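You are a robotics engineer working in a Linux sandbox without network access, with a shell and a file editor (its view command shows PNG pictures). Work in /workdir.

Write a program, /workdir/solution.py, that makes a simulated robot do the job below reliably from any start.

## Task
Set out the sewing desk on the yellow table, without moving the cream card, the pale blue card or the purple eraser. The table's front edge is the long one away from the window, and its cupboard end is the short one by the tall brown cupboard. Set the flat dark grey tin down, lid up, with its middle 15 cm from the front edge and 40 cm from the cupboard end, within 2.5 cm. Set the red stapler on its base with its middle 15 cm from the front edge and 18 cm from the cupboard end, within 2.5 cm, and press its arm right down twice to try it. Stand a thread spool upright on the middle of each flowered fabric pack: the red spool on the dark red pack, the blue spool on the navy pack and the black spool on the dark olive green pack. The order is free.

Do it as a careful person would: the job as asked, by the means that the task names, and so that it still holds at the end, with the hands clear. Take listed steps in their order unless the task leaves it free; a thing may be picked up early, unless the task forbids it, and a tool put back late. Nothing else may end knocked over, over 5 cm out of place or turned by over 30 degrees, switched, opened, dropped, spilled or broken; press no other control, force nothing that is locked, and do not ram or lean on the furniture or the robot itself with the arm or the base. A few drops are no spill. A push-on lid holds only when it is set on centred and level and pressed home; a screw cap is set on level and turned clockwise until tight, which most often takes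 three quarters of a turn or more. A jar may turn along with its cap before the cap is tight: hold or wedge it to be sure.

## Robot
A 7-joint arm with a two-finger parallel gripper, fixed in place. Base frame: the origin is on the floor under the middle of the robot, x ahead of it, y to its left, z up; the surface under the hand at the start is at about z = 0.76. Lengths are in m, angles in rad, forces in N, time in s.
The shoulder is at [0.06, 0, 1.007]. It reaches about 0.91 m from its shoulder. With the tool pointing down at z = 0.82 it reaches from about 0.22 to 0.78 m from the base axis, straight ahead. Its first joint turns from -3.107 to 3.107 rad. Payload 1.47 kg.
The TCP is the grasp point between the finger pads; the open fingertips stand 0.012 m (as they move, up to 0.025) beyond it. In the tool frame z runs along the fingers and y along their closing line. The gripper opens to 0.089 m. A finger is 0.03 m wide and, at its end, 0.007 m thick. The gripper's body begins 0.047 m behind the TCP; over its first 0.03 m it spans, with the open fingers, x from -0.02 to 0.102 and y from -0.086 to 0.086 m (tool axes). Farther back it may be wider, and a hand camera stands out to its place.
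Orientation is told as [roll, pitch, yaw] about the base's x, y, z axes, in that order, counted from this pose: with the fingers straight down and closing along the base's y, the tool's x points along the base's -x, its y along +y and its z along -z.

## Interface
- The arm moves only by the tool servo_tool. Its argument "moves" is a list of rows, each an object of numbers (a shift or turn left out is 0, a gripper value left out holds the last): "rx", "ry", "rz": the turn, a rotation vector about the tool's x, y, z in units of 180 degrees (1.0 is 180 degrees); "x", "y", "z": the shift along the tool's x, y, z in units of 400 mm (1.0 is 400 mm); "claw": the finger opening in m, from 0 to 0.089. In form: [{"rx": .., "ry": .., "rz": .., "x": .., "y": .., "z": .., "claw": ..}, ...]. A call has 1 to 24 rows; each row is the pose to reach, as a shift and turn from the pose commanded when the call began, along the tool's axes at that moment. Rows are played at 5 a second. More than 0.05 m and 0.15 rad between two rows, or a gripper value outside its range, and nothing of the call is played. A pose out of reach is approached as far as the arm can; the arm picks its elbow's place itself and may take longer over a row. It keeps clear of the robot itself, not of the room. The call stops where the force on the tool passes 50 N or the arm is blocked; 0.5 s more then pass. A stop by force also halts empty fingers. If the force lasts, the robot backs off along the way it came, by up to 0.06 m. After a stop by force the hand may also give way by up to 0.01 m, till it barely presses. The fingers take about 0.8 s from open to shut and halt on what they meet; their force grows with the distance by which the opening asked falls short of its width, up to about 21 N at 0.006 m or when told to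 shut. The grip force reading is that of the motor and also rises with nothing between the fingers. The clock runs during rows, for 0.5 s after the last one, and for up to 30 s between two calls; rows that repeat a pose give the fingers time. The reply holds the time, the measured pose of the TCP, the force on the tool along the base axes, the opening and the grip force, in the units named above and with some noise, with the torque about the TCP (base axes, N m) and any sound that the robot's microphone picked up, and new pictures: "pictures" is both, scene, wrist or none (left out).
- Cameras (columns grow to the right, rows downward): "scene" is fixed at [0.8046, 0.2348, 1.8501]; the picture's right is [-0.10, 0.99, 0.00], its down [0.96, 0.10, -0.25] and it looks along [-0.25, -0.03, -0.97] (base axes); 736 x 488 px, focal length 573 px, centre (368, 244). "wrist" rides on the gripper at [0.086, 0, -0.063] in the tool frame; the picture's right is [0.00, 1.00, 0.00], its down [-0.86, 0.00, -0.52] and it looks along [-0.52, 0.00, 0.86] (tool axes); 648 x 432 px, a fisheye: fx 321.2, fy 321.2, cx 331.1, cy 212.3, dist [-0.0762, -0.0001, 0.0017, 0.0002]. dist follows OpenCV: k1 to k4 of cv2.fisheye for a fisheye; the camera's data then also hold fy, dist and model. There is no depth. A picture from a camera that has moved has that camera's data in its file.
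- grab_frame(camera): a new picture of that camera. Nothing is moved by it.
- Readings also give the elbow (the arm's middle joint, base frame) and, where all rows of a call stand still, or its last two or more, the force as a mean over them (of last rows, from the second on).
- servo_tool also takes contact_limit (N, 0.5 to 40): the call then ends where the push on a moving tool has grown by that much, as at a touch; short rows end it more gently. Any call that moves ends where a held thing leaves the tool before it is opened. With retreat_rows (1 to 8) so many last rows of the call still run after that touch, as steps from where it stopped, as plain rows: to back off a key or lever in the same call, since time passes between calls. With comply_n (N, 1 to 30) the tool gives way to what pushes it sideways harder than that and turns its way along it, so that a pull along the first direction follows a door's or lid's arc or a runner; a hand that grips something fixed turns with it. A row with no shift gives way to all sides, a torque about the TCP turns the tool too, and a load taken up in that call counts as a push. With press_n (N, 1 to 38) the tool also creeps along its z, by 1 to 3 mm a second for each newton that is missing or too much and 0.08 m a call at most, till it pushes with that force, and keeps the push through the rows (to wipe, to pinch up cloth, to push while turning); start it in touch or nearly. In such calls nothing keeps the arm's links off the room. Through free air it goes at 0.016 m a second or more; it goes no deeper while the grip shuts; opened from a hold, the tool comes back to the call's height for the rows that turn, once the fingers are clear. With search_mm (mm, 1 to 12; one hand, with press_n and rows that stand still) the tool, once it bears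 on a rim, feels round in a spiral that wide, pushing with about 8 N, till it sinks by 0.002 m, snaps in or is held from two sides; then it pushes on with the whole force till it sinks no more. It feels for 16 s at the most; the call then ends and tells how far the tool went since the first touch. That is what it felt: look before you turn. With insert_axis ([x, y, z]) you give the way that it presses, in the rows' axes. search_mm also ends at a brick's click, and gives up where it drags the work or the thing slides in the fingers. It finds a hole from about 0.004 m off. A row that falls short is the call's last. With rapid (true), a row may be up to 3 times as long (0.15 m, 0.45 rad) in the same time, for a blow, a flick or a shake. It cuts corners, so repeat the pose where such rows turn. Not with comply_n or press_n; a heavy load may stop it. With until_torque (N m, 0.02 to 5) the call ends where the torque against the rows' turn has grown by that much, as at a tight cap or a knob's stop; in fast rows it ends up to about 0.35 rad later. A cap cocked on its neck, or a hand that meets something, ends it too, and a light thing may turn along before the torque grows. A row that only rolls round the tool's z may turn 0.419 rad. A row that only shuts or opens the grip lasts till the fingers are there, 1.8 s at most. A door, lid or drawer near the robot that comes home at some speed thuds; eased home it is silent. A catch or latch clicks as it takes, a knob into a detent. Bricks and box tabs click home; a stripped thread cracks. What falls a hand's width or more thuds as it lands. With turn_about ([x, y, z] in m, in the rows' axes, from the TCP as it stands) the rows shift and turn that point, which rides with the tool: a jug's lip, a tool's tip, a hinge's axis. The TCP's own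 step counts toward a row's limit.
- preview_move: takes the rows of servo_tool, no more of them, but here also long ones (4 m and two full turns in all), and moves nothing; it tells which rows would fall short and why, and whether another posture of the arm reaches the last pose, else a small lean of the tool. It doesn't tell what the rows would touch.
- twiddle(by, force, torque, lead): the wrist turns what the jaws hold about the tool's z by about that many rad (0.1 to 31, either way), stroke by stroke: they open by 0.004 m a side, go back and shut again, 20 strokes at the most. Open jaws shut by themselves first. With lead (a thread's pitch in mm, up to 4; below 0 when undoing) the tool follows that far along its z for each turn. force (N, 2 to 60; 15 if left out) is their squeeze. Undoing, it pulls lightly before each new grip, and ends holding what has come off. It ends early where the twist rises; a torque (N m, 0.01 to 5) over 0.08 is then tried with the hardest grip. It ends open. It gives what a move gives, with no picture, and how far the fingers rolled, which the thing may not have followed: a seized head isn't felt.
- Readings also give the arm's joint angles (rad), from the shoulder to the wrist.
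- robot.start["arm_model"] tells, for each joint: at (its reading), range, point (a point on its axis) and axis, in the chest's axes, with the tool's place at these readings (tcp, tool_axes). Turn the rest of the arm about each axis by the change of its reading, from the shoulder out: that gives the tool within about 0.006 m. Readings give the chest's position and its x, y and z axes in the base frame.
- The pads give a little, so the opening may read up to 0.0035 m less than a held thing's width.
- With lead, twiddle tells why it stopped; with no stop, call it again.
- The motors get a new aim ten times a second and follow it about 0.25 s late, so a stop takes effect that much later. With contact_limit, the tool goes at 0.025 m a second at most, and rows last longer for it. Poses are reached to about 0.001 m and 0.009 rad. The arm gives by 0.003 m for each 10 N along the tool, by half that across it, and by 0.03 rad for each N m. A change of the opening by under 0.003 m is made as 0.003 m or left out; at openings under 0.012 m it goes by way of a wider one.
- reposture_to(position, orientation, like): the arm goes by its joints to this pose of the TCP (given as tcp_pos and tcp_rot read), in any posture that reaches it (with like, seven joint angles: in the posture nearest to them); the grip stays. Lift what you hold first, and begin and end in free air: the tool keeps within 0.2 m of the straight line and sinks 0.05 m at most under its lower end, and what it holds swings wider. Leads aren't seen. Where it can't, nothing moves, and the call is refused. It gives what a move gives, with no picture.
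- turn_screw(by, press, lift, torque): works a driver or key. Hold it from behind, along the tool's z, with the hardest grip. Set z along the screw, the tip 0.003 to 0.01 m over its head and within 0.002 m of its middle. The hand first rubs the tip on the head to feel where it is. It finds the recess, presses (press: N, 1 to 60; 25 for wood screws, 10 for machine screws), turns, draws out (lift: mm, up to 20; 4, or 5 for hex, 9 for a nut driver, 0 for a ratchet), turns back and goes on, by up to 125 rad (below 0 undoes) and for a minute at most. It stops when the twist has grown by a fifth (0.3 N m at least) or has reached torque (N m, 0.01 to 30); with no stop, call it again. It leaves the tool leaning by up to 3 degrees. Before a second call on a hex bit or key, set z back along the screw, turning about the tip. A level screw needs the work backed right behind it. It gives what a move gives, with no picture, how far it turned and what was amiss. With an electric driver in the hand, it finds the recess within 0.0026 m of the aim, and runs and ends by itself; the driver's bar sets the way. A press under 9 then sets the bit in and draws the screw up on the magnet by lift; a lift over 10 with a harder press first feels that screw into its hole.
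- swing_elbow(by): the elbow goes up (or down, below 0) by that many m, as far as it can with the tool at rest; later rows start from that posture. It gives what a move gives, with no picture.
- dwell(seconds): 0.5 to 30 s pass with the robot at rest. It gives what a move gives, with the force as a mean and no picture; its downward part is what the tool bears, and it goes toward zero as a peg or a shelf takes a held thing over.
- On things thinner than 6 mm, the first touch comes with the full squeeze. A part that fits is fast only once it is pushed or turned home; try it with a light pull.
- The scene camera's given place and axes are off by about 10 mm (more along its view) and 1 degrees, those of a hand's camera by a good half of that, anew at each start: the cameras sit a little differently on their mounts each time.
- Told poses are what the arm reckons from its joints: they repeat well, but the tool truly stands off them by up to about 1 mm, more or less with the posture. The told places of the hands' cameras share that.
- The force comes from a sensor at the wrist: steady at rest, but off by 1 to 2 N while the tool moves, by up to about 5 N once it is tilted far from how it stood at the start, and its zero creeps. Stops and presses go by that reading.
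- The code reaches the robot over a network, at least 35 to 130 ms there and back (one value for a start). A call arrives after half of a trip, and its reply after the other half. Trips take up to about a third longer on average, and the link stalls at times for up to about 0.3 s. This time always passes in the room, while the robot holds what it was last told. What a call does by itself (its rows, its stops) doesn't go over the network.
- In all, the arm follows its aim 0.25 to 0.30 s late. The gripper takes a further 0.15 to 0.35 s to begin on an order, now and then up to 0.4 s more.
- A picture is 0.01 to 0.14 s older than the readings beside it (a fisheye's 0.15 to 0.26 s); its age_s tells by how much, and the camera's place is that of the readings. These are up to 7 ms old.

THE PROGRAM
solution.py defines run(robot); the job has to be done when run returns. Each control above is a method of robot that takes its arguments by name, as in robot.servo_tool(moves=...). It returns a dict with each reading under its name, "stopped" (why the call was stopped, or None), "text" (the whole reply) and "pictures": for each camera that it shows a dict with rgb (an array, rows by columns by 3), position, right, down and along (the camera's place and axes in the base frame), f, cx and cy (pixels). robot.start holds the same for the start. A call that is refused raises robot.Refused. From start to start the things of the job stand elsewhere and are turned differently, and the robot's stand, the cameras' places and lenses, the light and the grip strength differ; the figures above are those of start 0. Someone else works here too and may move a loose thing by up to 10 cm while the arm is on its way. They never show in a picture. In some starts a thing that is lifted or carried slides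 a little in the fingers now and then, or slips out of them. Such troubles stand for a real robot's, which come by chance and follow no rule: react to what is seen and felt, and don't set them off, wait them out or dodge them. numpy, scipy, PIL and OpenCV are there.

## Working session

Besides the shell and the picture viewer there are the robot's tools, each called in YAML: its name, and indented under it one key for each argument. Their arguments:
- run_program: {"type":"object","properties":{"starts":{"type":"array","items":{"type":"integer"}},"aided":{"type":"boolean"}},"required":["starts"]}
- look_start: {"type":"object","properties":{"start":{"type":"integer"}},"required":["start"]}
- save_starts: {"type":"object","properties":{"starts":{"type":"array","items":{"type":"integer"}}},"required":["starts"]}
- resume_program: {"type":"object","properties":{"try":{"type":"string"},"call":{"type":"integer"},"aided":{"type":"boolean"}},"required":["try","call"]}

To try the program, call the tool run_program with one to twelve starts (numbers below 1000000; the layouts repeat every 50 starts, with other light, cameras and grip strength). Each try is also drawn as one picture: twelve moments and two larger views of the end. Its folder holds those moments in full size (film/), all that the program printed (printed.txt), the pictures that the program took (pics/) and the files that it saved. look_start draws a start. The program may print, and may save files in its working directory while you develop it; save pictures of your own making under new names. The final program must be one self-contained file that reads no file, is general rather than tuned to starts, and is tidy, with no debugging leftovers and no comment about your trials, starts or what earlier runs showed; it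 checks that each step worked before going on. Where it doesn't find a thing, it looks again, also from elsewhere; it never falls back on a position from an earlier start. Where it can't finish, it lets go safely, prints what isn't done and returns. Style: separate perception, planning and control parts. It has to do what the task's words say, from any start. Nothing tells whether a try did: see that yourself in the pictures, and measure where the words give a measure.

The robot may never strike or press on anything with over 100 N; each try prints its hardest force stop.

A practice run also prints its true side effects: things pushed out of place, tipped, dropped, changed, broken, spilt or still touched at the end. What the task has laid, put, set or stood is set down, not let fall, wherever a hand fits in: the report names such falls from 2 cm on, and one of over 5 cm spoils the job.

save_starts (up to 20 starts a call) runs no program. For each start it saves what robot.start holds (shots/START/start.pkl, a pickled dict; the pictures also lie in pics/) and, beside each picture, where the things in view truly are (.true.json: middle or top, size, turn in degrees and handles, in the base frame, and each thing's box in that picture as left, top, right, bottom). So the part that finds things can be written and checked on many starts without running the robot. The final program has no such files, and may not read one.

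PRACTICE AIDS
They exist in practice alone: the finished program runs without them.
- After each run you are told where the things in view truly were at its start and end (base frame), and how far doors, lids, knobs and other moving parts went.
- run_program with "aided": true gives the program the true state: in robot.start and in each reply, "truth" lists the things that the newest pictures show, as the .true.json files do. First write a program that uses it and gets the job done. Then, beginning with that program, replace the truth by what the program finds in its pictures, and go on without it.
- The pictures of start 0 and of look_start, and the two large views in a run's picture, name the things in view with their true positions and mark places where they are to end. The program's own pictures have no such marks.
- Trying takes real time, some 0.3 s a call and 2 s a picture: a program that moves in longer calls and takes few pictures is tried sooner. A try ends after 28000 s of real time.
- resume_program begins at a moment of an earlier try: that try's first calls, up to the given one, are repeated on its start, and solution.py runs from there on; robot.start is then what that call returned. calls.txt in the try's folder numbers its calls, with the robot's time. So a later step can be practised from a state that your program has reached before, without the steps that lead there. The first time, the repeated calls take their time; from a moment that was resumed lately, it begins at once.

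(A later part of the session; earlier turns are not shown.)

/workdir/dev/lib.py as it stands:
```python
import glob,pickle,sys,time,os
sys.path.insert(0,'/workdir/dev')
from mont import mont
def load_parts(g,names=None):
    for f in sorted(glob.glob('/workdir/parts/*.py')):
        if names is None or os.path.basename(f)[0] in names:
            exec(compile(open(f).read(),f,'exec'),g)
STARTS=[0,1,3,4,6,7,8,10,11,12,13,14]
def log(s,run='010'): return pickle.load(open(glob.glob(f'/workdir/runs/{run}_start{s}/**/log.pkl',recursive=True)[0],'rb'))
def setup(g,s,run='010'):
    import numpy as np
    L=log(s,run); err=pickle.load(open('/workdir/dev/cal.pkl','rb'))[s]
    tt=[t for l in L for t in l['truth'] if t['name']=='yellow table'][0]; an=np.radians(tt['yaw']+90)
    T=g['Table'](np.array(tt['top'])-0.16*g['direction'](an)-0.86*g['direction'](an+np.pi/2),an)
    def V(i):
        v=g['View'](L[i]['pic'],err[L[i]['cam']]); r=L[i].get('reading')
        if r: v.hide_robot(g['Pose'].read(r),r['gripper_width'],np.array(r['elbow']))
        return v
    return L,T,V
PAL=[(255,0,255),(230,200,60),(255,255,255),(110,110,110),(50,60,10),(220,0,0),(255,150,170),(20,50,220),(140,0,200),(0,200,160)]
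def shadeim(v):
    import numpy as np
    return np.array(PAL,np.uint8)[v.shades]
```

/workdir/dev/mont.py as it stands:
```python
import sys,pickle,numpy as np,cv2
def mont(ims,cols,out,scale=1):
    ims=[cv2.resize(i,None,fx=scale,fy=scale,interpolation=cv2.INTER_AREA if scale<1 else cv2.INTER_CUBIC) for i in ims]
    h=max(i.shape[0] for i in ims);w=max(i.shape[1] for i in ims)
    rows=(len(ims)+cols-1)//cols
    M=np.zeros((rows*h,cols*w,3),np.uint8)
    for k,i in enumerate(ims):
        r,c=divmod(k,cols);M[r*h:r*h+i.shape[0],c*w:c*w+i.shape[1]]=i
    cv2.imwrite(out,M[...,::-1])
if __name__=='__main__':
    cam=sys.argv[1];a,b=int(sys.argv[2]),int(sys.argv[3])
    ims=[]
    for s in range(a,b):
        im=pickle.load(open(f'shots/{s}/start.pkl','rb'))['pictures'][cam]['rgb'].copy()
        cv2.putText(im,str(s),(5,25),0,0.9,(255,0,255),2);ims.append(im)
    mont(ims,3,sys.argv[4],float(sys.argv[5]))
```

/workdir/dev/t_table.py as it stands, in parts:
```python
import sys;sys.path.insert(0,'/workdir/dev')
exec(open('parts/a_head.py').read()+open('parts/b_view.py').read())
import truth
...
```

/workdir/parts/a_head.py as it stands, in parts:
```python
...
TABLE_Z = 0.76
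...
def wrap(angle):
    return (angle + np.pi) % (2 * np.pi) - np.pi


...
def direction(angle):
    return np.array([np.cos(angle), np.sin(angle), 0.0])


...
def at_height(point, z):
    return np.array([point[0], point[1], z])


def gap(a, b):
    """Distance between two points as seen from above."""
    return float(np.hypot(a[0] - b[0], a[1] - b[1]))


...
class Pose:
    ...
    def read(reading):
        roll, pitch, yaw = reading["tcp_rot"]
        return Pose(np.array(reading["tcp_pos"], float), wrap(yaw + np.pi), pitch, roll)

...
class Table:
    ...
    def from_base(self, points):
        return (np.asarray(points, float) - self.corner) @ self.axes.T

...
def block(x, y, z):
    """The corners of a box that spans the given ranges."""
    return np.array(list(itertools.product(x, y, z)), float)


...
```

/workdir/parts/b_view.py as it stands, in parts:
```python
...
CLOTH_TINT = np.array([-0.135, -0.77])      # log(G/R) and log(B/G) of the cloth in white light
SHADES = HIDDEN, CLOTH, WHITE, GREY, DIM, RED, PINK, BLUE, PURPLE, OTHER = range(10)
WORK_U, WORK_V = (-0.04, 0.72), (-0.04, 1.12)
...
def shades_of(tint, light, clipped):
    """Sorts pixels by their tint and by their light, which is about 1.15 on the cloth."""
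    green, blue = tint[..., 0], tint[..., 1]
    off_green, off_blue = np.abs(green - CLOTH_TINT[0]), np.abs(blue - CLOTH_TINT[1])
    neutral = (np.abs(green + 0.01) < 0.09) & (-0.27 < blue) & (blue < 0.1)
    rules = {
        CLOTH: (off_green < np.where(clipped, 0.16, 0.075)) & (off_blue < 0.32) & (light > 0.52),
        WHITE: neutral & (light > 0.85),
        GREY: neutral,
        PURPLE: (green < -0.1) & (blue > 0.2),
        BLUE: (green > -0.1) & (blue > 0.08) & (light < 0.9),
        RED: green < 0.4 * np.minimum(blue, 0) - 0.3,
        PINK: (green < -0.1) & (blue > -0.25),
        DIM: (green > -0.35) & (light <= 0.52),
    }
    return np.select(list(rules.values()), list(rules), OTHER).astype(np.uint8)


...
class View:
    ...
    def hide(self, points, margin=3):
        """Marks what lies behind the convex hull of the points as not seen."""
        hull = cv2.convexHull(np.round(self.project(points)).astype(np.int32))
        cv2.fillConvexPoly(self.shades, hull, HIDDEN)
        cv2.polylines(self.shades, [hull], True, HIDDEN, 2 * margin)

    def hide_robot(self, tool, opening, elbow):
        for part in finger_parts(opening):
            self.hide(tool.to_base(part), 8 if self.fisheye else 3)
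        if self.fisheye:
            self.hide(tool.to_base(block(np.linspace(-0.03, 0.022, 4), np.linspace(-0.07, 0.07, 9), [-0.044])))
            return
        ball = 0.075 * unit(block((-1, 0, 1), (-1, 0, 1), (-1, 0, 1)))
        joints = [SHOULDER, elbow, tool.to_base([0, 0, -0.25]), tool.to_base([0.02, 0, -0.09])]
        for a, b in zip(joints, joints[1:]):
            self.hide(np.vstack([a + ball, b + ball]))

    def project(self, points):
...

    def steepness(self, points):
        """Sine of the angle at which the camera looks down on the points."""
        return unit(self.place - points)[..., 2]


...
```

View /workdir/dev/m.png

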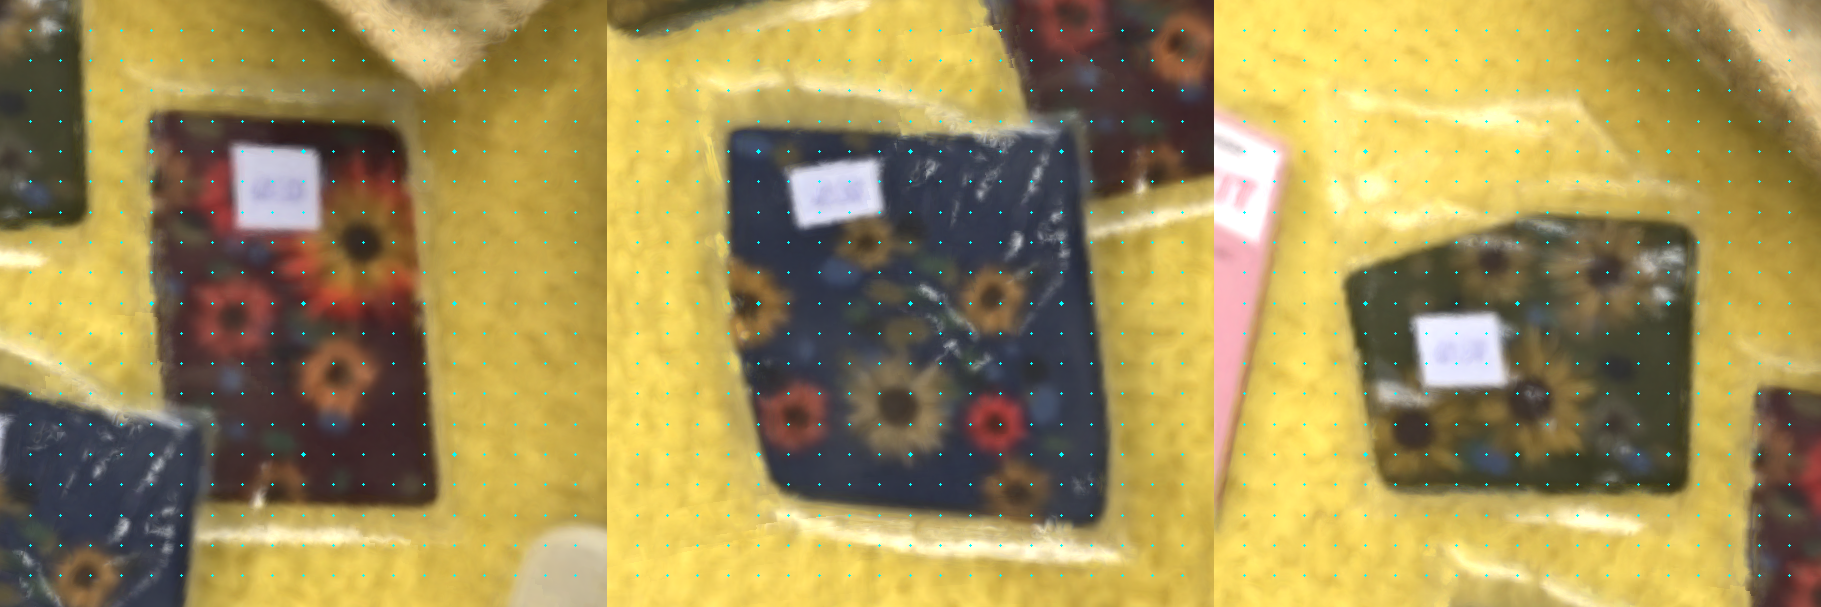

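```bash
cd /workdir && python3 - <<'E'
p='parts/b_view.py'; s=open(p).read()
s=s.replace('''            self.hide(tool.to_base(block(np.linspace(-0.03, 0.022, 4), np.linspace(-0.07, 0.07, 9), [-0.044])))
''','''            self.shades[int(self.centre[1] + 0.56 * self.focal[1]):] = HIDDEN
''')
s=s.replace('''    def steepness(self''','''    def shades_at(self, points):
        pixels = self.project(points).astype(np.float32)
        rows = pixels.reshape(-1, pixels.shape[-2], 2)
        return cv2.remap(self.shades, rows, None, cv2.INTER_NEAREST).reshape(pixels.shape[:-1])

    def steepness(self''')
open(p,'w').write(s)
E
cat > parts/c_things.py <<'E'


# ======================================================================================
# Perception: the things, found by laying their shapes over the pictures
# ======================================================================================

SPOOL_RADIUS, SPOOL_HEIGHT = 0.014, 0.043
PACK_HEIGHT = 0.013


def oblong(x_range, y_range):
    return block(x_range, y_range, [0])[[0, 1, 3, 2], :2]


def circle(radius):
    return np.array([radius * direction(angle)[:2] for angle in np.linspace(0, 2 * np.pi, 16, endpoint=False)])


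def prism(outline, *heights):
    """Points round a convex outline at the given heights, close enough to follow a fisheye's curves."""
    outline = np.asarray(outline, float)
    rim = np.vstack([np.linspace(a, b, int(gap(a, b) / 0.03) + 1, endpoint=False)
                     for a, b in zip(outline, np.roll(outline, -1, axis=0))])
    return np.vstack([np.column_stack([rim, np.full(len(rim), z)]) for z in heights])


@dataclass(frozen=True)
class Part:
    """A convex piece of a shape, with the shades that it shows and those that it may show."""
    points: np.ndarray
    weight: float
    shows: tuple
    may_show: tuple = ()

    @property
    def liking(self):
        liking = np.full(len(SHADES), -1.0)
        liking[[HIDDEN, *self.may_show]], liking[list(self.shows)] = 0.0, 1.0
        return liking


def all_but(*shades):
    return tuple(shade for shade in SHADES if shade not in shades)


def surround(points, margin, weight, *shades):
    """A band round a part in which the part's own shades should not go on."""
    grown = points + margin * np.sign(points - points.mean(0)) * [1, 1, 0]
    return Part(grown, weight, (), all_but(*shades))


@dataclass(frozen=True, eq=False)
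class Shape:
    """Parts from the lowest up, about the middle of the foot; x is the long way."""
    name: str
    parts: list
    top: float
    turns: float = 2 * np.pi
    lying: bool = False

    @property
    def points(self):
        return np.vstack([part.points for part in self.parts if part.shows])


def tin_shape():
    body = prism(oblong((-0.064, 0.064), (-0.032, 0.032)), 0.0, 0.03)
    lid = prism(oblong((-0.065, 0.065), (-0.0335, 0.0335)), 0.024, 0.034)
    return Shape("tin", [surround(lid, 0.012, 0.8, GREY),
                         Part(body, 0.1, (GREY, DIM), (OTHER, WHITE)),
                         Part(lid, 0.9, (GREY, DIM), (WHITE, OTHER))], 0.034, np.pi)


def stapler_shape(head=0.073, rear=-0.07, half=0.017, z1=0.04, z2=0.05, z3=0.057, z4=0.024, z5=0.04, z6=0.052, x3=0.04):
    """The head, which is the higher end, is at +x."""
    profile = [(head, z1), (head, z2), (x3, z3), (0.0, z6), (rear, z5), (rear, z4), (0.0, (z1 + z4) / 2)]
    arm = np.array([(x, side * half * (0.8 if x in (head, rear) else 1), z) for x, z in profile for side in (1, -1)])
    base = prism(oblong((-0.074, 0.074), (-0.018, 0.018)), 0.0, 0.008)
    return Shape("stapler", [surround(arm, 0.012, 0.8, RED),
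                             Part(base, 0.2, (GREY, DIM), (WHITE, OTHER, PINK)),
                             Part(arm, 0.8, (RED, PINK), (WHITE, GREY))], 0.048)


def eraser_shape():
    rubber = prism(oblong((-0.031, 0.031), (-0.011, 0.011)), 0.0, 0.012)
    sleeve = prism(oblong((-0.031, 0.01), (-0.011, 0.011)), 0.0, 0.012)
    return Shape("eraser", [surround(rubber, 0.008, 0.5, PURPLE, WHITE),
                            Part(rubber, 0.35, (WHITE,), (GREY, OTHER, PINK)),
                            Part(sleeve, 0.65, (PURPLE,), (PINK, WHITE, GREY, RED))], 0.012)


def spool_shapes(name, thread):
    """A spool that stands and one that lies."""
    def drum(radius, *heights):
        return prism(circle(radius), *heights)

    def laid(points):
        return np.column_stack([points[:, 2] - SPOOL_HEIGHT / 2, points[:, 1], points[:, 0] + SPOOL_RADIUS])

    foot, head = drum(SPOOL_RADIUS, 0.0, 0.003), drum(SPOOL_RADIUS, 0.04, SPOOL_HEIGHT)
    wound, pale = drum(0.012, 0.003, 0.04), (GREY, OTHER, PINK)
    standing = [Part(drum(0.021, SPOOL_HEIGHT), 0.5, (), all_but(WHITE)),
                Part(foot, 0.05, (WHITE, GREY), (OTHER, DIM, PINK)),
                Part(wound, 0.3, thread, (OTHER, GREY, DIM)),
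                Part(head, 0.55, (WHITE,), pale),
                Part(drum(0.003, SPOOL_HEIGHT), 0.1, all_but(HIDDEN, CLOTH, WHITE), (WHITE,))]
    lying = [surround(laid(np.vstack([foot, head])), 0.008, 0.5, WHITE),
             Part(laid(foot), 0.25, (WHITE,), pale), Part(laid(head), 0.25, (WHITE,), pale),
             Part(laid(drum(0.012, 0.006, 0.037)), 0.5, thread, (OTHER, GREY, DIM))]
    return [Shape(name, standing, SPOOL_HEIGHT, 0.0), Shape(name, lying, SPOOL_RADIUS, np.pi, lying=True)]


def pack_shape(name, outline, label, shades):
    """The folded fabric and the price label, in mm from the middle of the clear sleeve."""
    fabric = prism(np.array(outline) / 1000, 0.01)
    return Shape(name, [surround(fabric, 0.008, 0.4, *shades),
                        Part(fabric, 0.8, shades, all_but(CLOTH)),
                        Part(prism(oblong(*label) / 1000, 0.011), 0.2, (WHITE, OTHER), (GREY, BLUE, PURPLE))], 0.01)


SHAPES = {
    "tin": [tin_shape()],
    "stapler": [stapler_shape()],
    "eraser": [eraser_shape()],
    "red spool": spool_shapes("red spool", (RED,)),
    "blue spool": spool_shapes("blue spool", (BLUE,)),
    "black spool": spool_shapes("black spool", (DIM, GREY)),
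    "red pack": [pack_shape("red pack", [(-50, 63), (33, 58), (45, -66), (-43, -65)],
                            ((-23, 6), (24, 52)), (RED, PINK))],
    "navy pack": [pack_shape("navy pack", [(-60, 57), (54, 58), (66, -42), (63, -74), (-45, -62), (-59, -9)],
                             ((-39, -9), (27, 46)), (BLUE,))],
    "olive pack": [pack_shape("olive pack", [(-57, 9), (6, 29), (58, 25), (56, -62), (-44, -62)],
                              ((-33, -5), (-27, -4)), (DIM, GREY))],
}


@dataclass(frozen=True)
class Thing:
    """A shape at a place, which is the middle of its foot."""
    shape: Shape
    place: np.ndarray
    yaw: float = 0.0

    def to_base(self, points):
        cos, sin = np.cos(self.yaw), np.sin(self.yaw)
        return self.place + np.asarray(points, float) @ np.array([[cos, sin, 0], [-sin, cos, 0], [0, 0, 1]])

    @property
    def points(self):
        return self.to_base(self.shape.points)

    def shifted(self, change):
        return Thing(self.shape, self.place + change[:3], self.yaw + change[3])


def overlay(thing, view):
    """Counts, part by part, the pixels of each shade that the thing would cover."""
    parts = thing.shape.parts
    pixels = view.project(thing.to_base(np.vstack([part.points for part in parts]))).clip(-300, 1100)
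    low, high = np.floor(pixels.min(0)).astype(int), np.ceil(pixels.max(0)).astype(int) + 1
    canvas = np.zeros((high - low)[::-1], np.uint8)
    corners = np.round((pixels - low) * 16).astype(np.int32)
    for number, piece in enumerate(np.split(corners, np.cumsum([len(part.points) for part in parts])[:-1]), 1):
        cv2.fillConvexPoly(canvas, cv2.convexHull(piece), number * len(SHADES), shift=4)
    first, last = np.clip(low, 0, view.size), np.clip(high, 0, view.size)
    (x0, y0), (x1, y1) = first - low, last - low
    if (last > first).all():
        canvas[y0:y1, x0:x1] += view.shades[first[1]:last[1], first[0]:last[0]]
    counts = np.bincount(canvas.ravel(), minlength=(len(parts) + 1) * len(SHADES))
    return counts.reshape(-1, len(SHADES))[1:]


def seen_share(thing, view):
    if view.steepness(thing.place) < 0.45:
        return 0.0
    counts = overlay(thing, view)[1:].sum(0)
    return 1.0 - counts[HIDDEN] / max(counts.sum(), 1)


def agreement(thing, views, of_seen=True):
    """How well the pictures bear the thing out: 1 is best, and below 0 they speak against it."""
    parts = thing.shape.parts
    counts = sum(each / max(each.sum(), 1) for each in (overlay(thing, view) for view in views))
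    areas = counts[:, int(of_seen):].sum(1) + 0.002 * len(views)
    return float(sum(part.weight * part.liking @ count / area for part, count, area in zip(parts, counts, areas)))


def fit(thing, views, step=0.004, heights=None):
    """Shifts and turns the thing till it agrees best with the views that show it; `heights` is
    the range in which its foot may rise or sink. Returns it with its agreement."""
    views = [view for view in views if seen_share(thing, view) > 0.6]
    if not views:
        return thing, -1.0
    moves = [np.eye(4)[0], np.eye(4)[1]]
    if thing.shape.turns:
        moves.append(np.eye(4)[3] / np.abs(thing.shape.points[:, :2]).max())
    if heights:
        sight = np.mean([(view.place - thing.place) / (view.place - thing.place)[2] for view in views], axis=0)
        moves.append(np.append(sight, 0.0))
    best = agreement(thing, views, of_seen=False)
    for _ in range(40):
        before = best
        for move, sign in itertools.product(moves, (1, -1)):
            trial = thing.shifted(sign * step * move)
            if heights and not heights[0] <= trial.place[2] <= heights[1]:
                continue
            score = agreement(trial, views, of_seen=False)
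            if score > best:
                thing, best = trial, score
        if best == before:
            step /= 2
            if step < 0.0004:
                break
    return thing, agreement(thing, views)


class Plan:
    """The table from above: how often the views show each shade at a spot and a height."""
    STEP = 0.003

    def __init__(self, table, views):
        self.table, self.views, self.layers = table, views, {}

    def layer(self, height):
        if height not in self.layers:
            grid = self.table.grid(WORK_U, WORK_V, self.STEP, height)
            votes = sum(np.eye(len(SHADES), dtype=np.float32)[view.shades_at(grid) * (view.steepness(grid) > 0.5)]
                        for view in self.views)
            self.layers[height] = votes / (votes[..., 1:].sum(-1, keepdims=True) + 0.2)
        return self.layers[height]

    def proposals(self, shape, foot, count):
        """The places and turns at which the shape's view from above matches best."""
        layer = self.layer(round(foot + shape.top, 3))
        likes = [layer @ part.liking.astype(np.float32) for part in shape.parts]
        half = int(max(np.linalg.norm(part.points[:, :2], axis=1).max() for part in shape.parts) / self.STEP) + 1
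        yaws = np.arange(0, shape.turns or 0.1, np.pi / 12)
        scores = np.zeros((len(yaws), *layer.shape[:2]), np.float32)
        for score, yaw in zip(scores, yaws):
            canvas = np.zeros((2 * half + 1,) * 2, np.uint8)
            for number, part in enumerate(shape.parts, 1):
                cells = Thing(shape, np.zeros(3), yaw).to_base(part.points)[:, 1::-1] / self.STEP + half
                cv2.fillConvexPoly(canvas, cv2.convexHull(np.round(cells).astype(np.int32)), number)
            for number, (part, like) in enumerate(zip(shape.parts, likes), 1):
                if (canvas == number).sum() > 8:
                    kernel = np.float32(canvas == number)
                    score += part.weight * cv2.filter2D(like, -1, kernel / kernel.sum(), borderType=cv2.BORDER_CONSTANT)
        best, found = scores.max(0), []
        for _ in range(count):
            row, col = np.unravel_index(best.argmax(), best.shape)
            place = self.table.to_base([WORK_U[0] + row * self.STEP, WORK_V[0] + col * self.STEP, foot])
            found.append(Thing(shape, place, self.table.angle + yaws[scores[:, row, col].argmax()]))
            cv2.circle(best, (int(col), int(row)), 8, -9.0, -1)
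        return found
E
cat > dev/t_stap.py <<'E'
import sys;sys.path.insert(0,'/workdir/dev')
from lib import *
load_parts(globals(),'abc')
D=[]
for s in STARTS:
    L,T,V=setup(globals(),s)
    for i in (1,2,3,5,7,8,9,14,15):
        t=[t for t in L[i]['truth'] if t['name']=='stapler']
        if not t: continue
        v=V(i); th=Thing(SHAPES['stapler'][0],at_height(t[0]['centre'],.76),np.radians(t[0]['yaw'])+np.pi)
        if seen_share(th,v)>0.95: D.append((v,th))
print(len(D))
x=np.array([0.073,-0.07,0.017,0.04,0.05,0.057,0.024,0.04,0.052,0.04])
def f(x):
    sh=stapler_shape(*x); tot=0
    for v,th in D:
        c=overlay(Thing(sh,th.place,th.yaw),v); inter=c[2,[RED,PINK]].sum(); uni=c[2,1:].sum()+c[:2,RED].sum()
        tot+=inter/uni
    return tot/len(D)
b=f(x);st=0.004
while st>0.0003:
    b0=b
    for k in range(len(x)):
        for sg in(1,-1):
            y=x.copy();y[k]+=sg*st;q=f(y)
            if q>b:x,b=y,q
    if b==b0: st/=2
print(b,np.round(x,4))
E
python3 dev/t_stap.py
```

```text
72
0.9283461557270248 [ 0.065  -0.07    0.0175  0.043   0.055   0.0465  0.025   0.0405  0.051
  0.0505]
```

```bash
cd /workdir && python3 - <<'E'
p='parts/c_things.py'; s=open(p).read()
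a=s.index('def stapler_shape'); b=s.index('    base = prism(oblong((-0.074')
s=s[:a]+'''def stapler_shape():
    """The head, which is the higher end, is at +x."""
    sections = [(0.065, 0.014, 0.043, 0.055), (0.05, 0.0175, 0.041, 0.054),
                (0.0, 0.0175, 0.034, 0.051), (-0.07, 0.014, 0.025, 0.0405)]
    arm = np.vstack([block([x], (-half, half), (low, high)) for x, half, low, high in sections])
'''+s[b:]
s+='''

def heights_of(shape):
    """The range of heights at which the foot of such a thing may rest."""
    if "spool" in shape.name:
        return TABLE_Z - 0.001, TABLE_Z + 0.03
    return (TABLE_Z - 0.004, TABLE_Z + 0.012) if "pack" in shape.name else None


def candidates(name, plan):
    """The best fits of a thing anywhere on the table, each with its agreement."""
    rough = []
    for shape in SHAPES[name]:
        for foot in (0.0, 0.016) if "spool" in name else (0.0,):
            for thing in plan.proposals(shape, foot, 5 if "spool" in name else 2):
                flips = (0.0, np.pi) if name == "stapler" else (0.0,)
                rough += [thing.shifted([0, 0, 0, flip]) for flip in flips]
    views = plan.views
    rough.sort(key=lambda thing: -agreement(thing, [v for v in views if seen_share(thing, v) > 0.6] or views))
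    return [fit(thing, views, heights=heights_of(thing.shape)) for thing in rough[:4]]
'''
open(p,'w').write(s)
E
cat > dev/t_find.py <<'E'
import sys;sys.path.insert(0,'/workdir/dev')
from lib import *
load_parts(globals(),'abc')
def truthmap(L,T,idx=range(1,9)):
    M={}; sp={}
    for i in idx:
        for t in L[i]['truth']:
            if t['name']=='thread spool': sp[tuple(t['centre'][:2])]=t
            else: M[t['name']]=t
    sp=sorted(sp.values(),key=lambda t:T.from_base(t['centre'])[1])
    return {'tin':M['button tin'],'stapler':M['stapler'],'eraser':M['eraser'],'red pack':M['red fabric pack'],'navy pack':M['navy fabric pack'],'olive pack':M['olive fabric pack'],'red spool':sp[0],'blue spool':sp[1],'black spool':sp[2]}
if __name__=='__main__':
  for s in eval(sys.argv[1]):
    L,T,V=setup(globals(),s); views=[V(i) for i in range(1,9)]; t0=time.time()
    plan=Plan(T,views); TM=truthmap(L,T); out=[]
    for n in SHAPES:
        C=sorted(candidates(n,plan),key=lambda c:-c[1]); th,q=C[0]; t=TM[n]
        tu=th.shape.turns; dy=0 if not tu else np.degrees((th.yaw-np.radians(t['yaw'])-(np.pi if n=='stapler' else 0)+tu/2)%tu-tu/2)
        other=[c[1] for c in C if gap(c[0].place,th.place)>0.02 or c[0].shape is not th.shape or (n=='stapler' and abs(wrap(c[0].yaw-th.yaw))>1)]
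        out.append(f"{n[:3]}{n[-2:]} {q:.2f}/{other[0] if other else -1:.2f} e{gap(th.place,t['centre'])*1000:.1f} z{(th.place[2]-.76)*1000:.0f} y{dy:.0f}")
    print(s,f'{time.time()-t0:.0f}s',' | '.join(out),flush=True)
E
(OMP_NUM_THREADS=1 python3 dev/t_find.py "[0,1,3,4,6,7]" > /tmp/a & OMP_NUM_THREADS=1 python3 dev/t_find.py "[8,10,11,12,13,14]" > /tmp/b; wait; cat /tmp/a /tmp/b)
```

```text
0 5s tinin 0.83/0.73 e473.4 z0 y-31 | staer 0.79/0.67 e1.4 z0 y-0 | eraer 0.59/0.16 e1.1 z0 y2 | redol 0.62/0.49 e0.6 z1 y0 | bluol 0.65/0.49 e1.2 z-0 y0 | blaol 0.72/0.52 e1.1 z0 y0 | redck 0.56/0.50 e0.7 z-4 y-1 | navck 0.40/0.25 e2.3 z2 y-0 | olick 0.69/0.50 e0.8 z-4 y1
1 5s tinin 0.72/0.70 e858.1 z0 y57 | staer 0.76/0.68 e1.0 z0 y-1 | eraer 0.55/0.20 e2.2 z0 y4 | redol 0.63/0.39 e1.4 z0 y0 | bluol 0.62/0.39 e1.0 z0 y0 | blaol 0.58/0.53 e672.9 z0 y0 | redck 0.52/0.52 e307.5 z-4 y162 | navck 0.43/0.21 e0.9 z2 y1 | olick 0.73/0.54 e1.7 z-4 y-1
3 5s tinin 0.70/0.60 e2.2 z0 y-2 | staer 0.80/0.68 e0.5 z0 y-0 | eraer 0.67/0.08 e0.0 z0 y-1 | redol 0.63/0.50 e1.4 z0 y0 | bluol 0.69/0.50 e1.1 z0 y0 | blaol 0.74/0.50 e1.6 z0 y0 | redck 0.56/0.51 e1.1 z-2 y-1 | navck 0.46/0.27 e1.2 z2 y-0 | olick 0.72/0.47 e2.8 z-4 y1
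4 5s tinin 0.68/0.66 e1.1 z0 y-1 | staer 0.80/0.66 e1.4 z0 y-1 | eraer 0.60/0.18 e1.8 z0 y3 | redol 0.61/0.47 e1.1 z0 y0 | bluol 0.64/0.47 e0.7 z0 y0 | blaol 0.72/0.56 e1.2 z1 y0 | redck 0.53/0.50 e2.0 z-4 y0 | navck 0.38/0.21 e1.0 z6 y-0 | olick 0.72/0.47 e1.7 z-4 y-1
6 5s tinin 0.79/0.76 e751.6 z0 y44 | staer 0.82/0.70 e1.6 z0 y-1 | eraer 0.60/0.19 e1.6 z0 y-2 | redol 0.55/0.47 e1.6 z1 y0 | bluol 0.67/0.47 e0.8 z0 y0 | blaol 0.70/0.59 e0.9 z0 y0 | redck 0.60/0.50 e1.9 z-4 y-1 | navck 0.39/0.19 e0.9 z4 y0 | olick 0.71/0.47 e1.6 z-4 y-0
7 5s tinin 0.97/0.97 e859.5 z0 y66 | staer 0.79/0.67 e1.0 z0 y-0 | eraer 0.62/0.21 e0.5 z0 y-2 | redol 0.62/0.51 e1.8 z0 y0 | bluol 0.70/0.51 e1.7 z0 y0 | blaol 0.76/0.54 e2.0 z0 y0 | redck 0.59/0.54 e1.5 z-4 y-1 | navck 0.45/0.26 e1.4 z4 y1 | olick 0.73/0.47 e1.1 z-4 y-0
8 5s tinin 0.71/0.46 e1.2 z0 y-3 | staer 0.78/0.66 e1.8 z0 y-0 | eraer 0.46/0.11 e1.9 z0 y-1 | redol 0.56/0.47 e1.1 z0 y0 | bluol 0.60/0.47 e0.3 z0 y0 | blaol 0.70/0.56 e0.9 z1 y0 | redck 0.53/0.52 e1.6 z-2 y-0 | navck 0.37/0.19 e0.2 z4 y-0 | olick 0.71/0.48 e0.2 z-4 y1
10 5s tinin 0.84/0.66 e935.3 z0 y66 | staer 0.81/0.66 e1.4 z0 y-1 | eraer 0.50/0.23 e2.2 z0 y1 | redol 0.63/0.49 e2.3 z1 y0 | bluol 0.67/0.49 e1.5 z0 y0 | blaol 0.73/0.63 e2.3 z1 y0 | redck 0.54/0.48 e1.8 z-4 y-1 | navck 0.47/0.26 e1.3 z4 y-2 | olick 0.72/0.48 e0.7 z-4 y-0
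11 5s tinin 0.92/-1.00 e879.6 z0 y60 | staer 0.80/0.67 e1.6 z0 y0 | eraer 0.38/0.16 e2.2 z0 y0 | redol 0.58/0.40 e1.1 z0 y0 | bluol 0.54/0.40 e1.0 z0 y0 | blaol 0.62/0.53 e1.3 z1 y0 | redck 0.50/0.50 e0.9 z-4 y-2 | navck 0.34/0.19 e1.7 z2 y0 | olick 0.60/0.42 e0.6 z-4 y0
12 5s tinin 0.82/0.70 e791.2 z0 y55 | staer 0.78/0.67 e0.7 z0 y-0 | eraer 0.59/0.21 e1.6 z0 y-1 | redol 0.63/0.49 e1.0 z0 y0 | bluol 0.66/0.49 e0.5 z0 y0 | blaol 0.74/0.59 e0.0 z0 y0 | redck 0.52/0.46 e0.8 z-2 y-1 | navck 0.37/0.19 e0.7 z4 y-0 | olick 0.74/0.51 e1.3 z-4 y1
13 5s tinin 0.72/0.44 e1.5 z0 y-2 | staer 0.85/0.74 e1.0 z0 y-0 | eraer 0.59/0.23 e1.5 z0 y1 | redol 0.62/0.50 e0.5 z0 y0 | bluol 0.67/0.50 e0.5 z0 y0 | blaol 0.75/0.61 e1.2 z0 y0 | redck 0.55/0.48 e1.6 z-4 y-1 | navck 0.48/0.32 e1.7 z4 y2 | olick 0.72/0.47 e1.6 z-4 y0
14 5s tinin 0.86/0.63 e507.0 z0 y-29 | staer 0.77/0.67 e0.0 z0 y-1 | eraer 0.65/0.20 e1.4 z0 y-0 | redol 0.61/0.48 e0.8 z-0 y0 | bluol 0.65/0.48 e1.1 z0 y0 | blaol 0.71/0.50 e0.5 z0 y0 | redck 0.55/0.52 e1.4 z-4 y-2 | navck 0.43/0.23 e2.3 z4 y1 | olick 0.69/0.47 e0.6 z-4 y1
```

```bash
cd /workdir && cat > dev/t_false.py <<'E'
import sys;sys.path.insert(0,'/workdir/dev')
from lib import *
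load_parts(globals(),'abc')
from t_find import truthmap
for s in eval(sys.argv[1]):
    L,T,V=setup(globals(),s); views=[V(i) for i in range(1,9)]
    plan=Plan(T,views); TM=truthmap(L,T)
    for n in sys.argv[2].split(','):
        print(s,n,'true',np.round(T.from_base(TM[n]['centre'])[:2]*100))
        for th,q in candidates(n,plan):
            vs=[v for v in views if seen_share(th,v)>0.6]
            if not vs: continue
            c=sum(o/max(o.sum(),1) for o in (overlay(th,v) for v in vs))
            print('   ',np.round(T.from_base(th.place)*100,1),'lying' if th.shape.lying else '',round(q,2),len(vs),[round(float(p.liking@k/(k[1:].sum()+1e-6)),2) for p,k in zip(th.shape.parts,c)])
E
python3 dev/t_false.py "[1,10]" "black spool,tin,red spool"
```

```text
1 black spool true [47. 73.]
    [57.7  6.8  0. ]  0.58 4 [-0.13, 0.33, 0.32, 0.97, 0.0]
    [60.5 99.6  1.6] lying 0.53 4 [-0.07, 0.31, 0.0, 0.98]
    [64.2 99.8  1.4] lying 0.52 4 [-0.18, 0.23, 0.33, 0.97]
    [59.7 12.7  0.8]  0.52 4 [-0.15, 0.44, 0.46, 0.75, 0.25]
1 tin true [29. 82.]
    [28.7 81.7  0. ]  0.7 5 [-0.0, 0.33, 0.75]
    [20.3 -3.9  0. ]  0.72 4 [-0.02, 0.8, 0.74]
1 red spool true [31. 25.]
    [30.7 24.8  0. ]  0.63 5 [-0.0, -0.17, 0.43, 0.83, 0.6]
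    [57.6  6.9  0.2]  0.39 4 [-0.12, 0.4, -0.36, 0.98, 0.0]
    [59.9 12.3  0.2]  0.35 4 [-0.13, 0.41, -0.19, 0.79, 0.23]
    [57.6  6.7  0. ]  0.39 4 [-0.12, 0.36, -0.35, 0.98, 0.0]
10 black spool true [51. 71.]
    [51.2 71.   0.1]  0.73 7 [-0.0, 0.22, 0.68, 0.91, 0.28]
    [57.4  6.9  0.2]  0.63 4 [-0.11, 0.42, 0.46, 0.96, 0.0]
    [57.3  7.   0.3]  0.63 4 [-0.11, 0.48, 0.46, 0.96, 0.0]
    [66.7 97.4  1.6] lying 0.5 3 [0.0, 0.0, -0.09, 1.0]
10 tin true [ 7. 86.]
    [ 7.4 85.3  0. ]  0.66 4 [0.0, 0.2, 0.72]
    [21.2 -7.   0. ]  0.84 4 [0.0, 0.87, 0.84]
10 red spool true [25. 29.]
    [25.2 28.4  0.1]  0.63 5 [-0.0, 0.01, 0.45, 0.82, 0.5]
    [51.2 71.   0.1]  0.49 7 [-0.0, 0.22, -0.14, 0.91, 0.28]
    [57.3  6.6  0.1]  0.42 4 [-0.07, 0.46, -0.3, 0.96, 0.0]
    [57.3  6.7  0.1]  0.42 4 [-0.09, 0.5, -0.29, 0.97, 0.0]
```

```bash
cd /workdir && python3 - <<'E'
p='parts/b_view.py'; s=open(p).read()
s=s.replace("DIM, RED, PINK, BLUE, PURPLE, OTHER = range(10)","DIM, RED, PINK, BLUE, PURPLE, OTHER, MAROON = range(11)")
s=s.replace('''        RED: green < 0.4 * np.minimum(blue, 0) - 0.3,
        PINK: (green < -0.1) & (blue > -0.25),
''','''        MAROON: (red | pink) & (light < 0.62),
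        RED: red,
        PINK: pink,
''')
s=s.replace('''    rules = {''','''    red, pink = green < 0.4 * np.minimum(blue, 0) - 0.3, (green < -0.1) & (blue > -0.25)
    rules = {''')
open(p,'w').write(s)
p='dev/lib.py'; s=open(p).read(); s=s.replace("(0,200,160)]","(0,200,160),(110,0,20)]"); open(p,'w').write(s)
p='parts/c_things.py'; s=open(p).read()
s=s.replace("surround(lid, 0.012, 0.8, GREY)","surround(lid, 0.014, 0.6, *all_but(HIDDEN, CLOTH, WHITE))")
s=s.replace("Part(lid, 0.9, (GREY, DIM), (WHITE, OTHER))","Part(lid, 0.9, (GREY,), (DIM, WHITE, OTHER))")
s=s.replace("surround(arm, 0.012, 0.8, RED)","surround(arm, 0.012, 0.8, RED, MAROON)")
s=s.replace("(WHITE, OTHER, PINK)),\n                             Part(arm, 0.8, (RED, PINK), (WHITE, GREY))","(WHITE, OTHER, PINK, MAROON)),\n                             Part(arm, 0.8, (RED, PINK, MAROON), (WHITE, GREY))")
s=s.replace("(PINK, WHITE, GREY, RED))","(PINK, WHITE, GREY, RED, MAROON))")
s=s.replace('spool_shapes("red spool", (RED,))','spool_shapes("red spool", (RED, MAROON))')
s=s.replace("((-23, 6), (24, 52)), (RED, PINK))","((-23, 6), (24, 52)), (MAROON,))")
s=s.replace("((-33, -5), (-27, -4)), (DIM, GREY))","((-33, -5), (-27, -4)), (DIM,))")
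s=s.replace("Part(drum(0.003, SPOOL_HEIGHT), 0.1, all_but(HIDDEN, CLOTH, WHITE), (WHITE,))","Part(drum(0.0025, SPOOL_HEIGHT), 0.1, all_but(HIDDEN, CLOTH, WHITE))")
s=s.replace('''    def proposals(self, shape, foot, count):
        """The places and turns at which the shape's view from above matches best."""''','''    def spots(self):
        return self.table.grid(WORK_U, WORK_V, self.STEP)

    def on_cloth(self, shape):
        """Spots on the table with a fair share of bare cloth round such a shape."""
        width = int((2 * np.abs(shape.points[:, :2]).max() + 0.05) / self.STEP)
        inside = (self.table.from_base(self.spots())[..., :2] > 0).all(-1)
        return inside & (cv2.blur(self.layer(0.0)[..., CLOTH], (width, width)) > 0.2)

    def around(self, points, radius):
        near = np.zeros(self.spots().shape[:2], bool)
        for point in points:
            near |= np.linalg.norm((self.spots() - point)[..., :2], axis=-1) < radius
        return near

    def proposals(self, shape, foot, region, count):
        """The places in the region and the turns at which the shape's view from above matches best."""''')
s=s.replace("best, found = scores.max(0), []\n        for _ in range(count):\n            row, col = np.unravel_index(best.argmax(), best.shape)\n","best, found = np.where(region, scores.max(0), -9.0), []\n        while len(found) < count and best.max() > -9.0:\n            row, col = np.unravel_index(best.argmax(), best.shape)\n")
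a=s.index('def candidates'); 
s=s[:a]+'''def candidates(name, plan, supports=()):
    """The best fits of a thing anywhere on the table, each with its agreement. A spool is also
    sought higher up, round the `supports`."""
    rough = []
    for shape in SHAPES[name]:
        if "spool" in name:
            rough += plan.proposals(shape, 0.0, plan.on_cloth(shape), 5)
            rough += plan.proposals(shape, 0.014, plan.around(supports, 0.09), 5)
        else:
            rough += plan.proposals(shape, 0.0, plan.on_cloth(shape), 2)
    if name == "stapler":
        rough += [thing.shifted([0, 0, 0, np.pi]) for thing in rough]
    views = plan.views
    rough.sort(key=lambda thing: -agreement(thing, [v for v in views if seen_share(thing, v) > 0.6] or views))
    return [fit(thing, views, heights=heights_of(thing.shape)) for thing in rough[:4]]
'''
open(p,'w').write(s)
p='dev/t_find.py'; s=open(p).read(); s=s.replace("candidates(n,plan)","candidates(n,plan,[TM[k+' pack']['centre'] for k in('red','navy','olive')])"); open(p,'w').write(s)
E
(OMP_NUM_THREADS=1 python3 dev/t_find.py "[0,1,3,4,6,7]" > /tmp/a & OMP_NUM_THREADS=1 python3 dev/t_find.py "[8,10,11,12,13,14]" > /tmp/b; wait; cat /tmp/a /tmp/b)
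```

```text
0 5s tinin 0.66/0.46 e3.0 z0 y-1 | staer 0.80/0.67 e0.5 z0 y1 | eraer 0.59/0.16 e1.1 z0 y2 | redol 0.60/0.44 e0.5 z0 y0 | bluol 0.62/0.43 e1.1 z0 y0 | blaol 0.66/0.49 e1.6 z-1 y0 | redck 0.48/0.47 e0.7 z-4 y-1 | navck 0.40/0.25 e2.3 z2 y-0 | olick 0.43/0.23 e0.8 z-4 y1
1 6s tinin 0.65/0.46 e3.0 z0 y-1 | staer 0.76/0.69 e1.0 z0 y-1 | eraer 0.55/0.20 e2.2 z0 y4 | redol 0.62/0.33 e1.4 z0 y0 | bluol 0.58/0.33 e1.0 z0 y0 | blaol 0.57/0.49 e0.5 z0 y0 | redck 0.48/0.44 e179.5 z12 y-171 | navck 0.43/0.21 e0.9 z2 y1 | olick 0.40/0.29 e1.7 z-4 y-0
3 6s tinin 0.50/-1.00 e508.7 z0 y-28 | staer 0.80/0.69 e0.5 z0 y-0 | eraer 0.67/0.21 e0.0 z0 y-1 | redol 0.60/0.47 e1.4 z0 y0 | bluol 0.65/0.47 e1.6 z0 y0 | blaol 0.70/0.47 e1.6 z0 y0 | redck 0.51/0.48 e179.8 z12 y-171 | navck 0.46/0.27 e1.2 z2 y-0 | olick 0.41/0.31 e2.5 z-4 y1
4 5s tinin 0.52/0.48 e510.7 z0 y-32 | staer 0.80/0.67 e1.6 z0 y-0 | eraer 0.60/0.18 e1.8 z0 y3 | redol 0.59/0.43 e1.0 z0 y0 | bluol 0.59/0.43 e1.3 z-1 y0 | blaol 0.67/0.50 e1.2 z1 y0 | redck 0.48/0.47 e188.7 z12 y-152 | navck 0.38/0.21 e1.0 z6 y-0 | olick 0.41/0.27 e1.7 z-2 y-0
6 6s tinin 0.47/0.43 e631.7 z0 y55 | staer 0.83/0.74 e1.6 z0 y-1 | eraer 0.60/0.19 e1.6 z0 y-2 | redol 0.53/0.43 e1.5 z1 y0 | bluol 0.61/0.41 e0.7 z1 y0 | blaol 0.64/0.54 e0.9 z1 y0 | redck 0.54/0.50 e1.9 z-4 y-1 | navck 0.39/0.24 e0.9 z4 y0 | olick 0.43/0.29 e1.6 z-2 y-0
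7 6s tinin 0.48/0.45 e439.4 z0 y53 | staer 0.80/0.69 e1.0 z0 y-0 | eraer 0.62/0.21 e0.5 z0 y-2 | redol 0.59/0.47 e1.6 z-1 y0 | bluol 0.66/0.47 e1.3 z-1 y0 | blaol 0.72/0.50 e2.4 z1 y0 | redck 0.53/0.50 e1.5 z-4 y-1 | navck 0.45/0.26 e1.4 z4 y1 | olick 0.43/0.25 e1.1 z-4 y-0
8 5s tinin 0.52/0.47 e521.5 z0 y-35 | staer 0.78/0.67 e1.8 z0 y-0 | eraer 0.47/0.10 e1.9 z0 y-1 | redol 0.52/0.39 e0.5 z0 y0 | bluol 0.53/0.39 e0.3 z0 y0 | blaol 0.62/0.50 e0.7 z0 y0 | redck 0.51/0.45 e177.9 z12 y-165 | navck 0.37/0.22 e0.2 z4 y-0 | olick 0.38/0.27 e0.8 z-3 y0
10 5s tinin 0.55/0.47 e1.8 z0 y-2 | staer 0.81/0.68 e1.8 z0 y0 | eraer 0.50/0.23 e2.2 z0 y1 | redol 0.60/0.44 e1.4 z0 y0 | bluol 0.62/0.44 e1.5 z0 y0 | blaol 0.68/0.50 e1.8 z1 y0 | redck 0.48/0.40 e2.7 z-3 y-2 | navck 0.47/0.26 e1.3 z4 y-2 | olick 0.46/0.27 e0.7 z-4 y-0
11 5s tinin 0.52/0.45 e588.0 z0 y-35 | staer 0.80/0.67 e1.6 z0 y0 | eraer 0.38/0.16 e2.2 z0 y0 | redol 0.55/0.33 e0.7 z0 y0 | bluol 0.49/0.33 e1.0 z0 y0 | blaol 0.55/0.47 e1.6 z1 y0 | redck 0.48/0.43 e184.6 z11 y-153 | navck 0.34/0.19 e1.7 z2 y0 | olick 0.42/0.33 e709.1 z1 y21
12 5s tinin 0.63/0.47 e2.5 z0 y-1 | staer 0.79/0.68 e0.5 z0 y-0 | eraer 0.59/0.21 e1.6 z0 y-1 | redol 0.61/0.44 e1.1 z-0 y0 | bluol 0.62/0.44 e0.5 z0 y0 | blaol 0.69/0.50 e0.0 z0 y0 | redck 0.44/0.42 e181.2 z12 y-167 | navck 0.37/0.19 e0.7 z4 y-0 | olick 0.42/0.24 e1.3 z-4 y-0
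13 5s tinin 0.64/0.45 e3.2 z0 y-1 | staer 0.86/0.75 e1.0 z0 y-0 | eraer 0.59/0.23 e1.5 z0 y1 | redol 0.60/0.45 e0.5 z0 y0 | bluol 0.63/0.45 e1.0 z-1 y0 | blaol 0.70/0.50 e1.2 z0 y0 | redck 0.48/0.24 e1.1 z-2 y-1 | navck 0.48/0.32 e1.7 z4 y2 | olick 0.41/0.23 e2.1 z-4 y-0
14 5s tinin 0.57/0.48 e2.9 z0 y-1 | staer 0.77/0.68 e0.0 z0 y-1 | eraer 0.65/0.20 e1.4 z0 y-0 | redol 0.56/0.43 e0.0 z0 y0 | bluol 0.60/0.43 e1.4 z0 y0 | blaol 0.65/0.49 e0.5 z0 y0 | redck 0.52/0.46 e181.4 z12 y-161 | navck 0.43/0.23 e2.3 z4 y1 | olick 0.38/0.32 e0.7 z-4 y1
```

```bash
cd /workdir && cat > dev/t_false.py <<'E'
import sys;sys.path.insert(0,'/workdir/dev')
from lib import *
load_parts(globals(),'abc')
from t_find import truthmap
NM='hid clo whi gre dim red pin blu pur oth mar'.split()
for s in eval(sys.argv[1]):
    L,T,V=setup(globals(),s); views=[V(i) for i in range(1,9)]
    plan=Plan(T,views); TM=truthmap(L,T)
    for n in sys.argv[2].split(','):
        print(s,n,'true',np.round(T.from_base(TM[n]['centre'])[:2]*100))
        tr=fit(Thing(SHAPES[n][0],at_height(TM[n]['centre'],.76),np.radians(TM[n]['yaw'])),views,heights=heights_of(SHAPES[n][0]))
        for th,q in [tr]+[c for c in candidates(n,plan,[TM[k+' pack']['centre'] for k in('red','navy','olive')]) if gap(c[0].place,tr[0].place)>.02][:2]:
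            vs=[v for v in views if seen_share(th,v)>0.6]
            if not vs: continue
            c=sum(o/max(o.sum(),1) for o in (overlay(th,v) for v in vs))
            print('   ',np.round(T.from_base(th.place)*100,1),'lying' if th.shape.lying else '',round(q,2),len(vs),' || '.join(' '.join(f'{NM[j]}{100*k[j]/k[1:].sum():.0f}' for j in np.argsort(-k) if j and k[j]>.04*k[1:].sum()) for k in c))
E
python3 dev/t_false.py "[3,11]" "tin,red pack,olive pack,black spool"
```

```text
3 tin true [22. 73.]
    [21.8 73.3  0. ]  0.59 6 clo88 oth9 || dim66 clo31 || gre74 whi9 clo6 dim6 oth5
    [64.5 98.2  0. ]  0.49 3 gre61 clo13 whi10 dim9 oth7 || gre94 whi5 || gre96
    [66.1 97.9  0. ]  0.5 3 gre65 clo25 dim7 || gre85 dim15 || gre94
3 red pack true [49. 30.]
    [48.7 30.3 -0.4]  0.48 6 clo54 oth20 whi9 blu6 dim5 gre5 || mar52 oth11 gre10 dim7 whi7 red5 pin5 || oth34 whi24 gre13 pin11 mar11 blu6
    [66.4 29.1  1.2]  0.51 5 dim30 oth30 gre21 clo8 mar7 || mar51 oth18 dim14 gre13 || oth86 dim7 pin5
3 olive pack true [52. 46.]
    [52.7 45.5 -0.4]  0.42 7 clo68 oth20 whi10 || gre39 dim37 whi11 oth6 clo4 || oth41 whi40 gre18
    [63.1 10.   1.2]  0.31 4 oth49 whi24 dim9 gre9 clo5 || oth43 dim23 gre16 whi12 mar6 || whi71 oth15 gre12
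3 black spool true [39. 69.]
    [38.6 69.2  0. ]  0.71 8 clo90 oth10 || oth53 whi37 clo9 || dim48 gre32 clo8 whi7 oth5 || whi93 oth6 || whi57 gre43
    [37.5 60.4  0. ]  0.44 7 clo86 oth13 || oth50 whi30 clo10 gre10 || blu53 gre34 whi7 || whi93 oth6 || whi56 gre37 blu7
    [24.4 70.4  0.1] lying 0.43 6 gre64 dim20 clo7 whi5 || gre86 dim14 || gre87 whi10 || gre95
11 tin true [14. 84.]
    [13.5 83.9  0. ]  0.47 6 clo94 oth5 || dim60 clo30 oth10 || gre60 oth15 dim9 clo8 whi8
    [70.8 97.1  0. ]  0.52 4 clo59 gre24 whi10 dim7 || gre42 whi33 dim20 || gre83 whi11 dim5
11 red pack true [48. 30.]
    [48.6 30.5 -0.4]  0.43 5 clo59 oth17 dim11 blu7 gre5 || mar51 gre14 oth11 dim10 pin7 || whi34 gre33 mar14 blu8 pin7
    [66.8 28.4  1.1]  0.48 5 dim40 oth26 gre19 mar8 clo6 || mar52 dim22 oth18 gre7 || oth77 dim21
11 olive pack true [52. 46.]
    [52.5 45.6 -0.4]  0.29 7 clo57 oth32 whi8 || gre40 dim28 whi11 pin10 oth7 || whi54 gre20 pin14 oth10
    [54.1 17.  -0.4]  0.33 5 clo28 whi27 dim18 oth16 gre9 || oth36 dim31 whi17 gre11 || oth57 whi39
    [-1.  -0.9  0.1]  0.42 2 dim59 oth26 whi10 clo5 || dim63 oth25 whi10 || oth47 whi42 dim6
11 black spool true [54. 72.]
    [53.9 71.7  0. ]  0.55 7 clo90 oth9 || oth64 whi15 clo15 gre5 || dim52 gre23 oth14 clo6 whi5 || whi76 oth15 pin7 || whi75 pin15 gre10
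    [ 52.1 110.6   0.3] lying 0.47 4 gre76 whi8 clo6 oth6 || gre77 whi23 || gre100 || gre95 whi5
    [38.  61.4  0. ]  0.39 7 clo78 oth13 whi5 || oth62 whi24 clo12 || gre44 blu39 whi8 oth5 || whi80 pin11 oth9 || whi57 gre30 pin13
```

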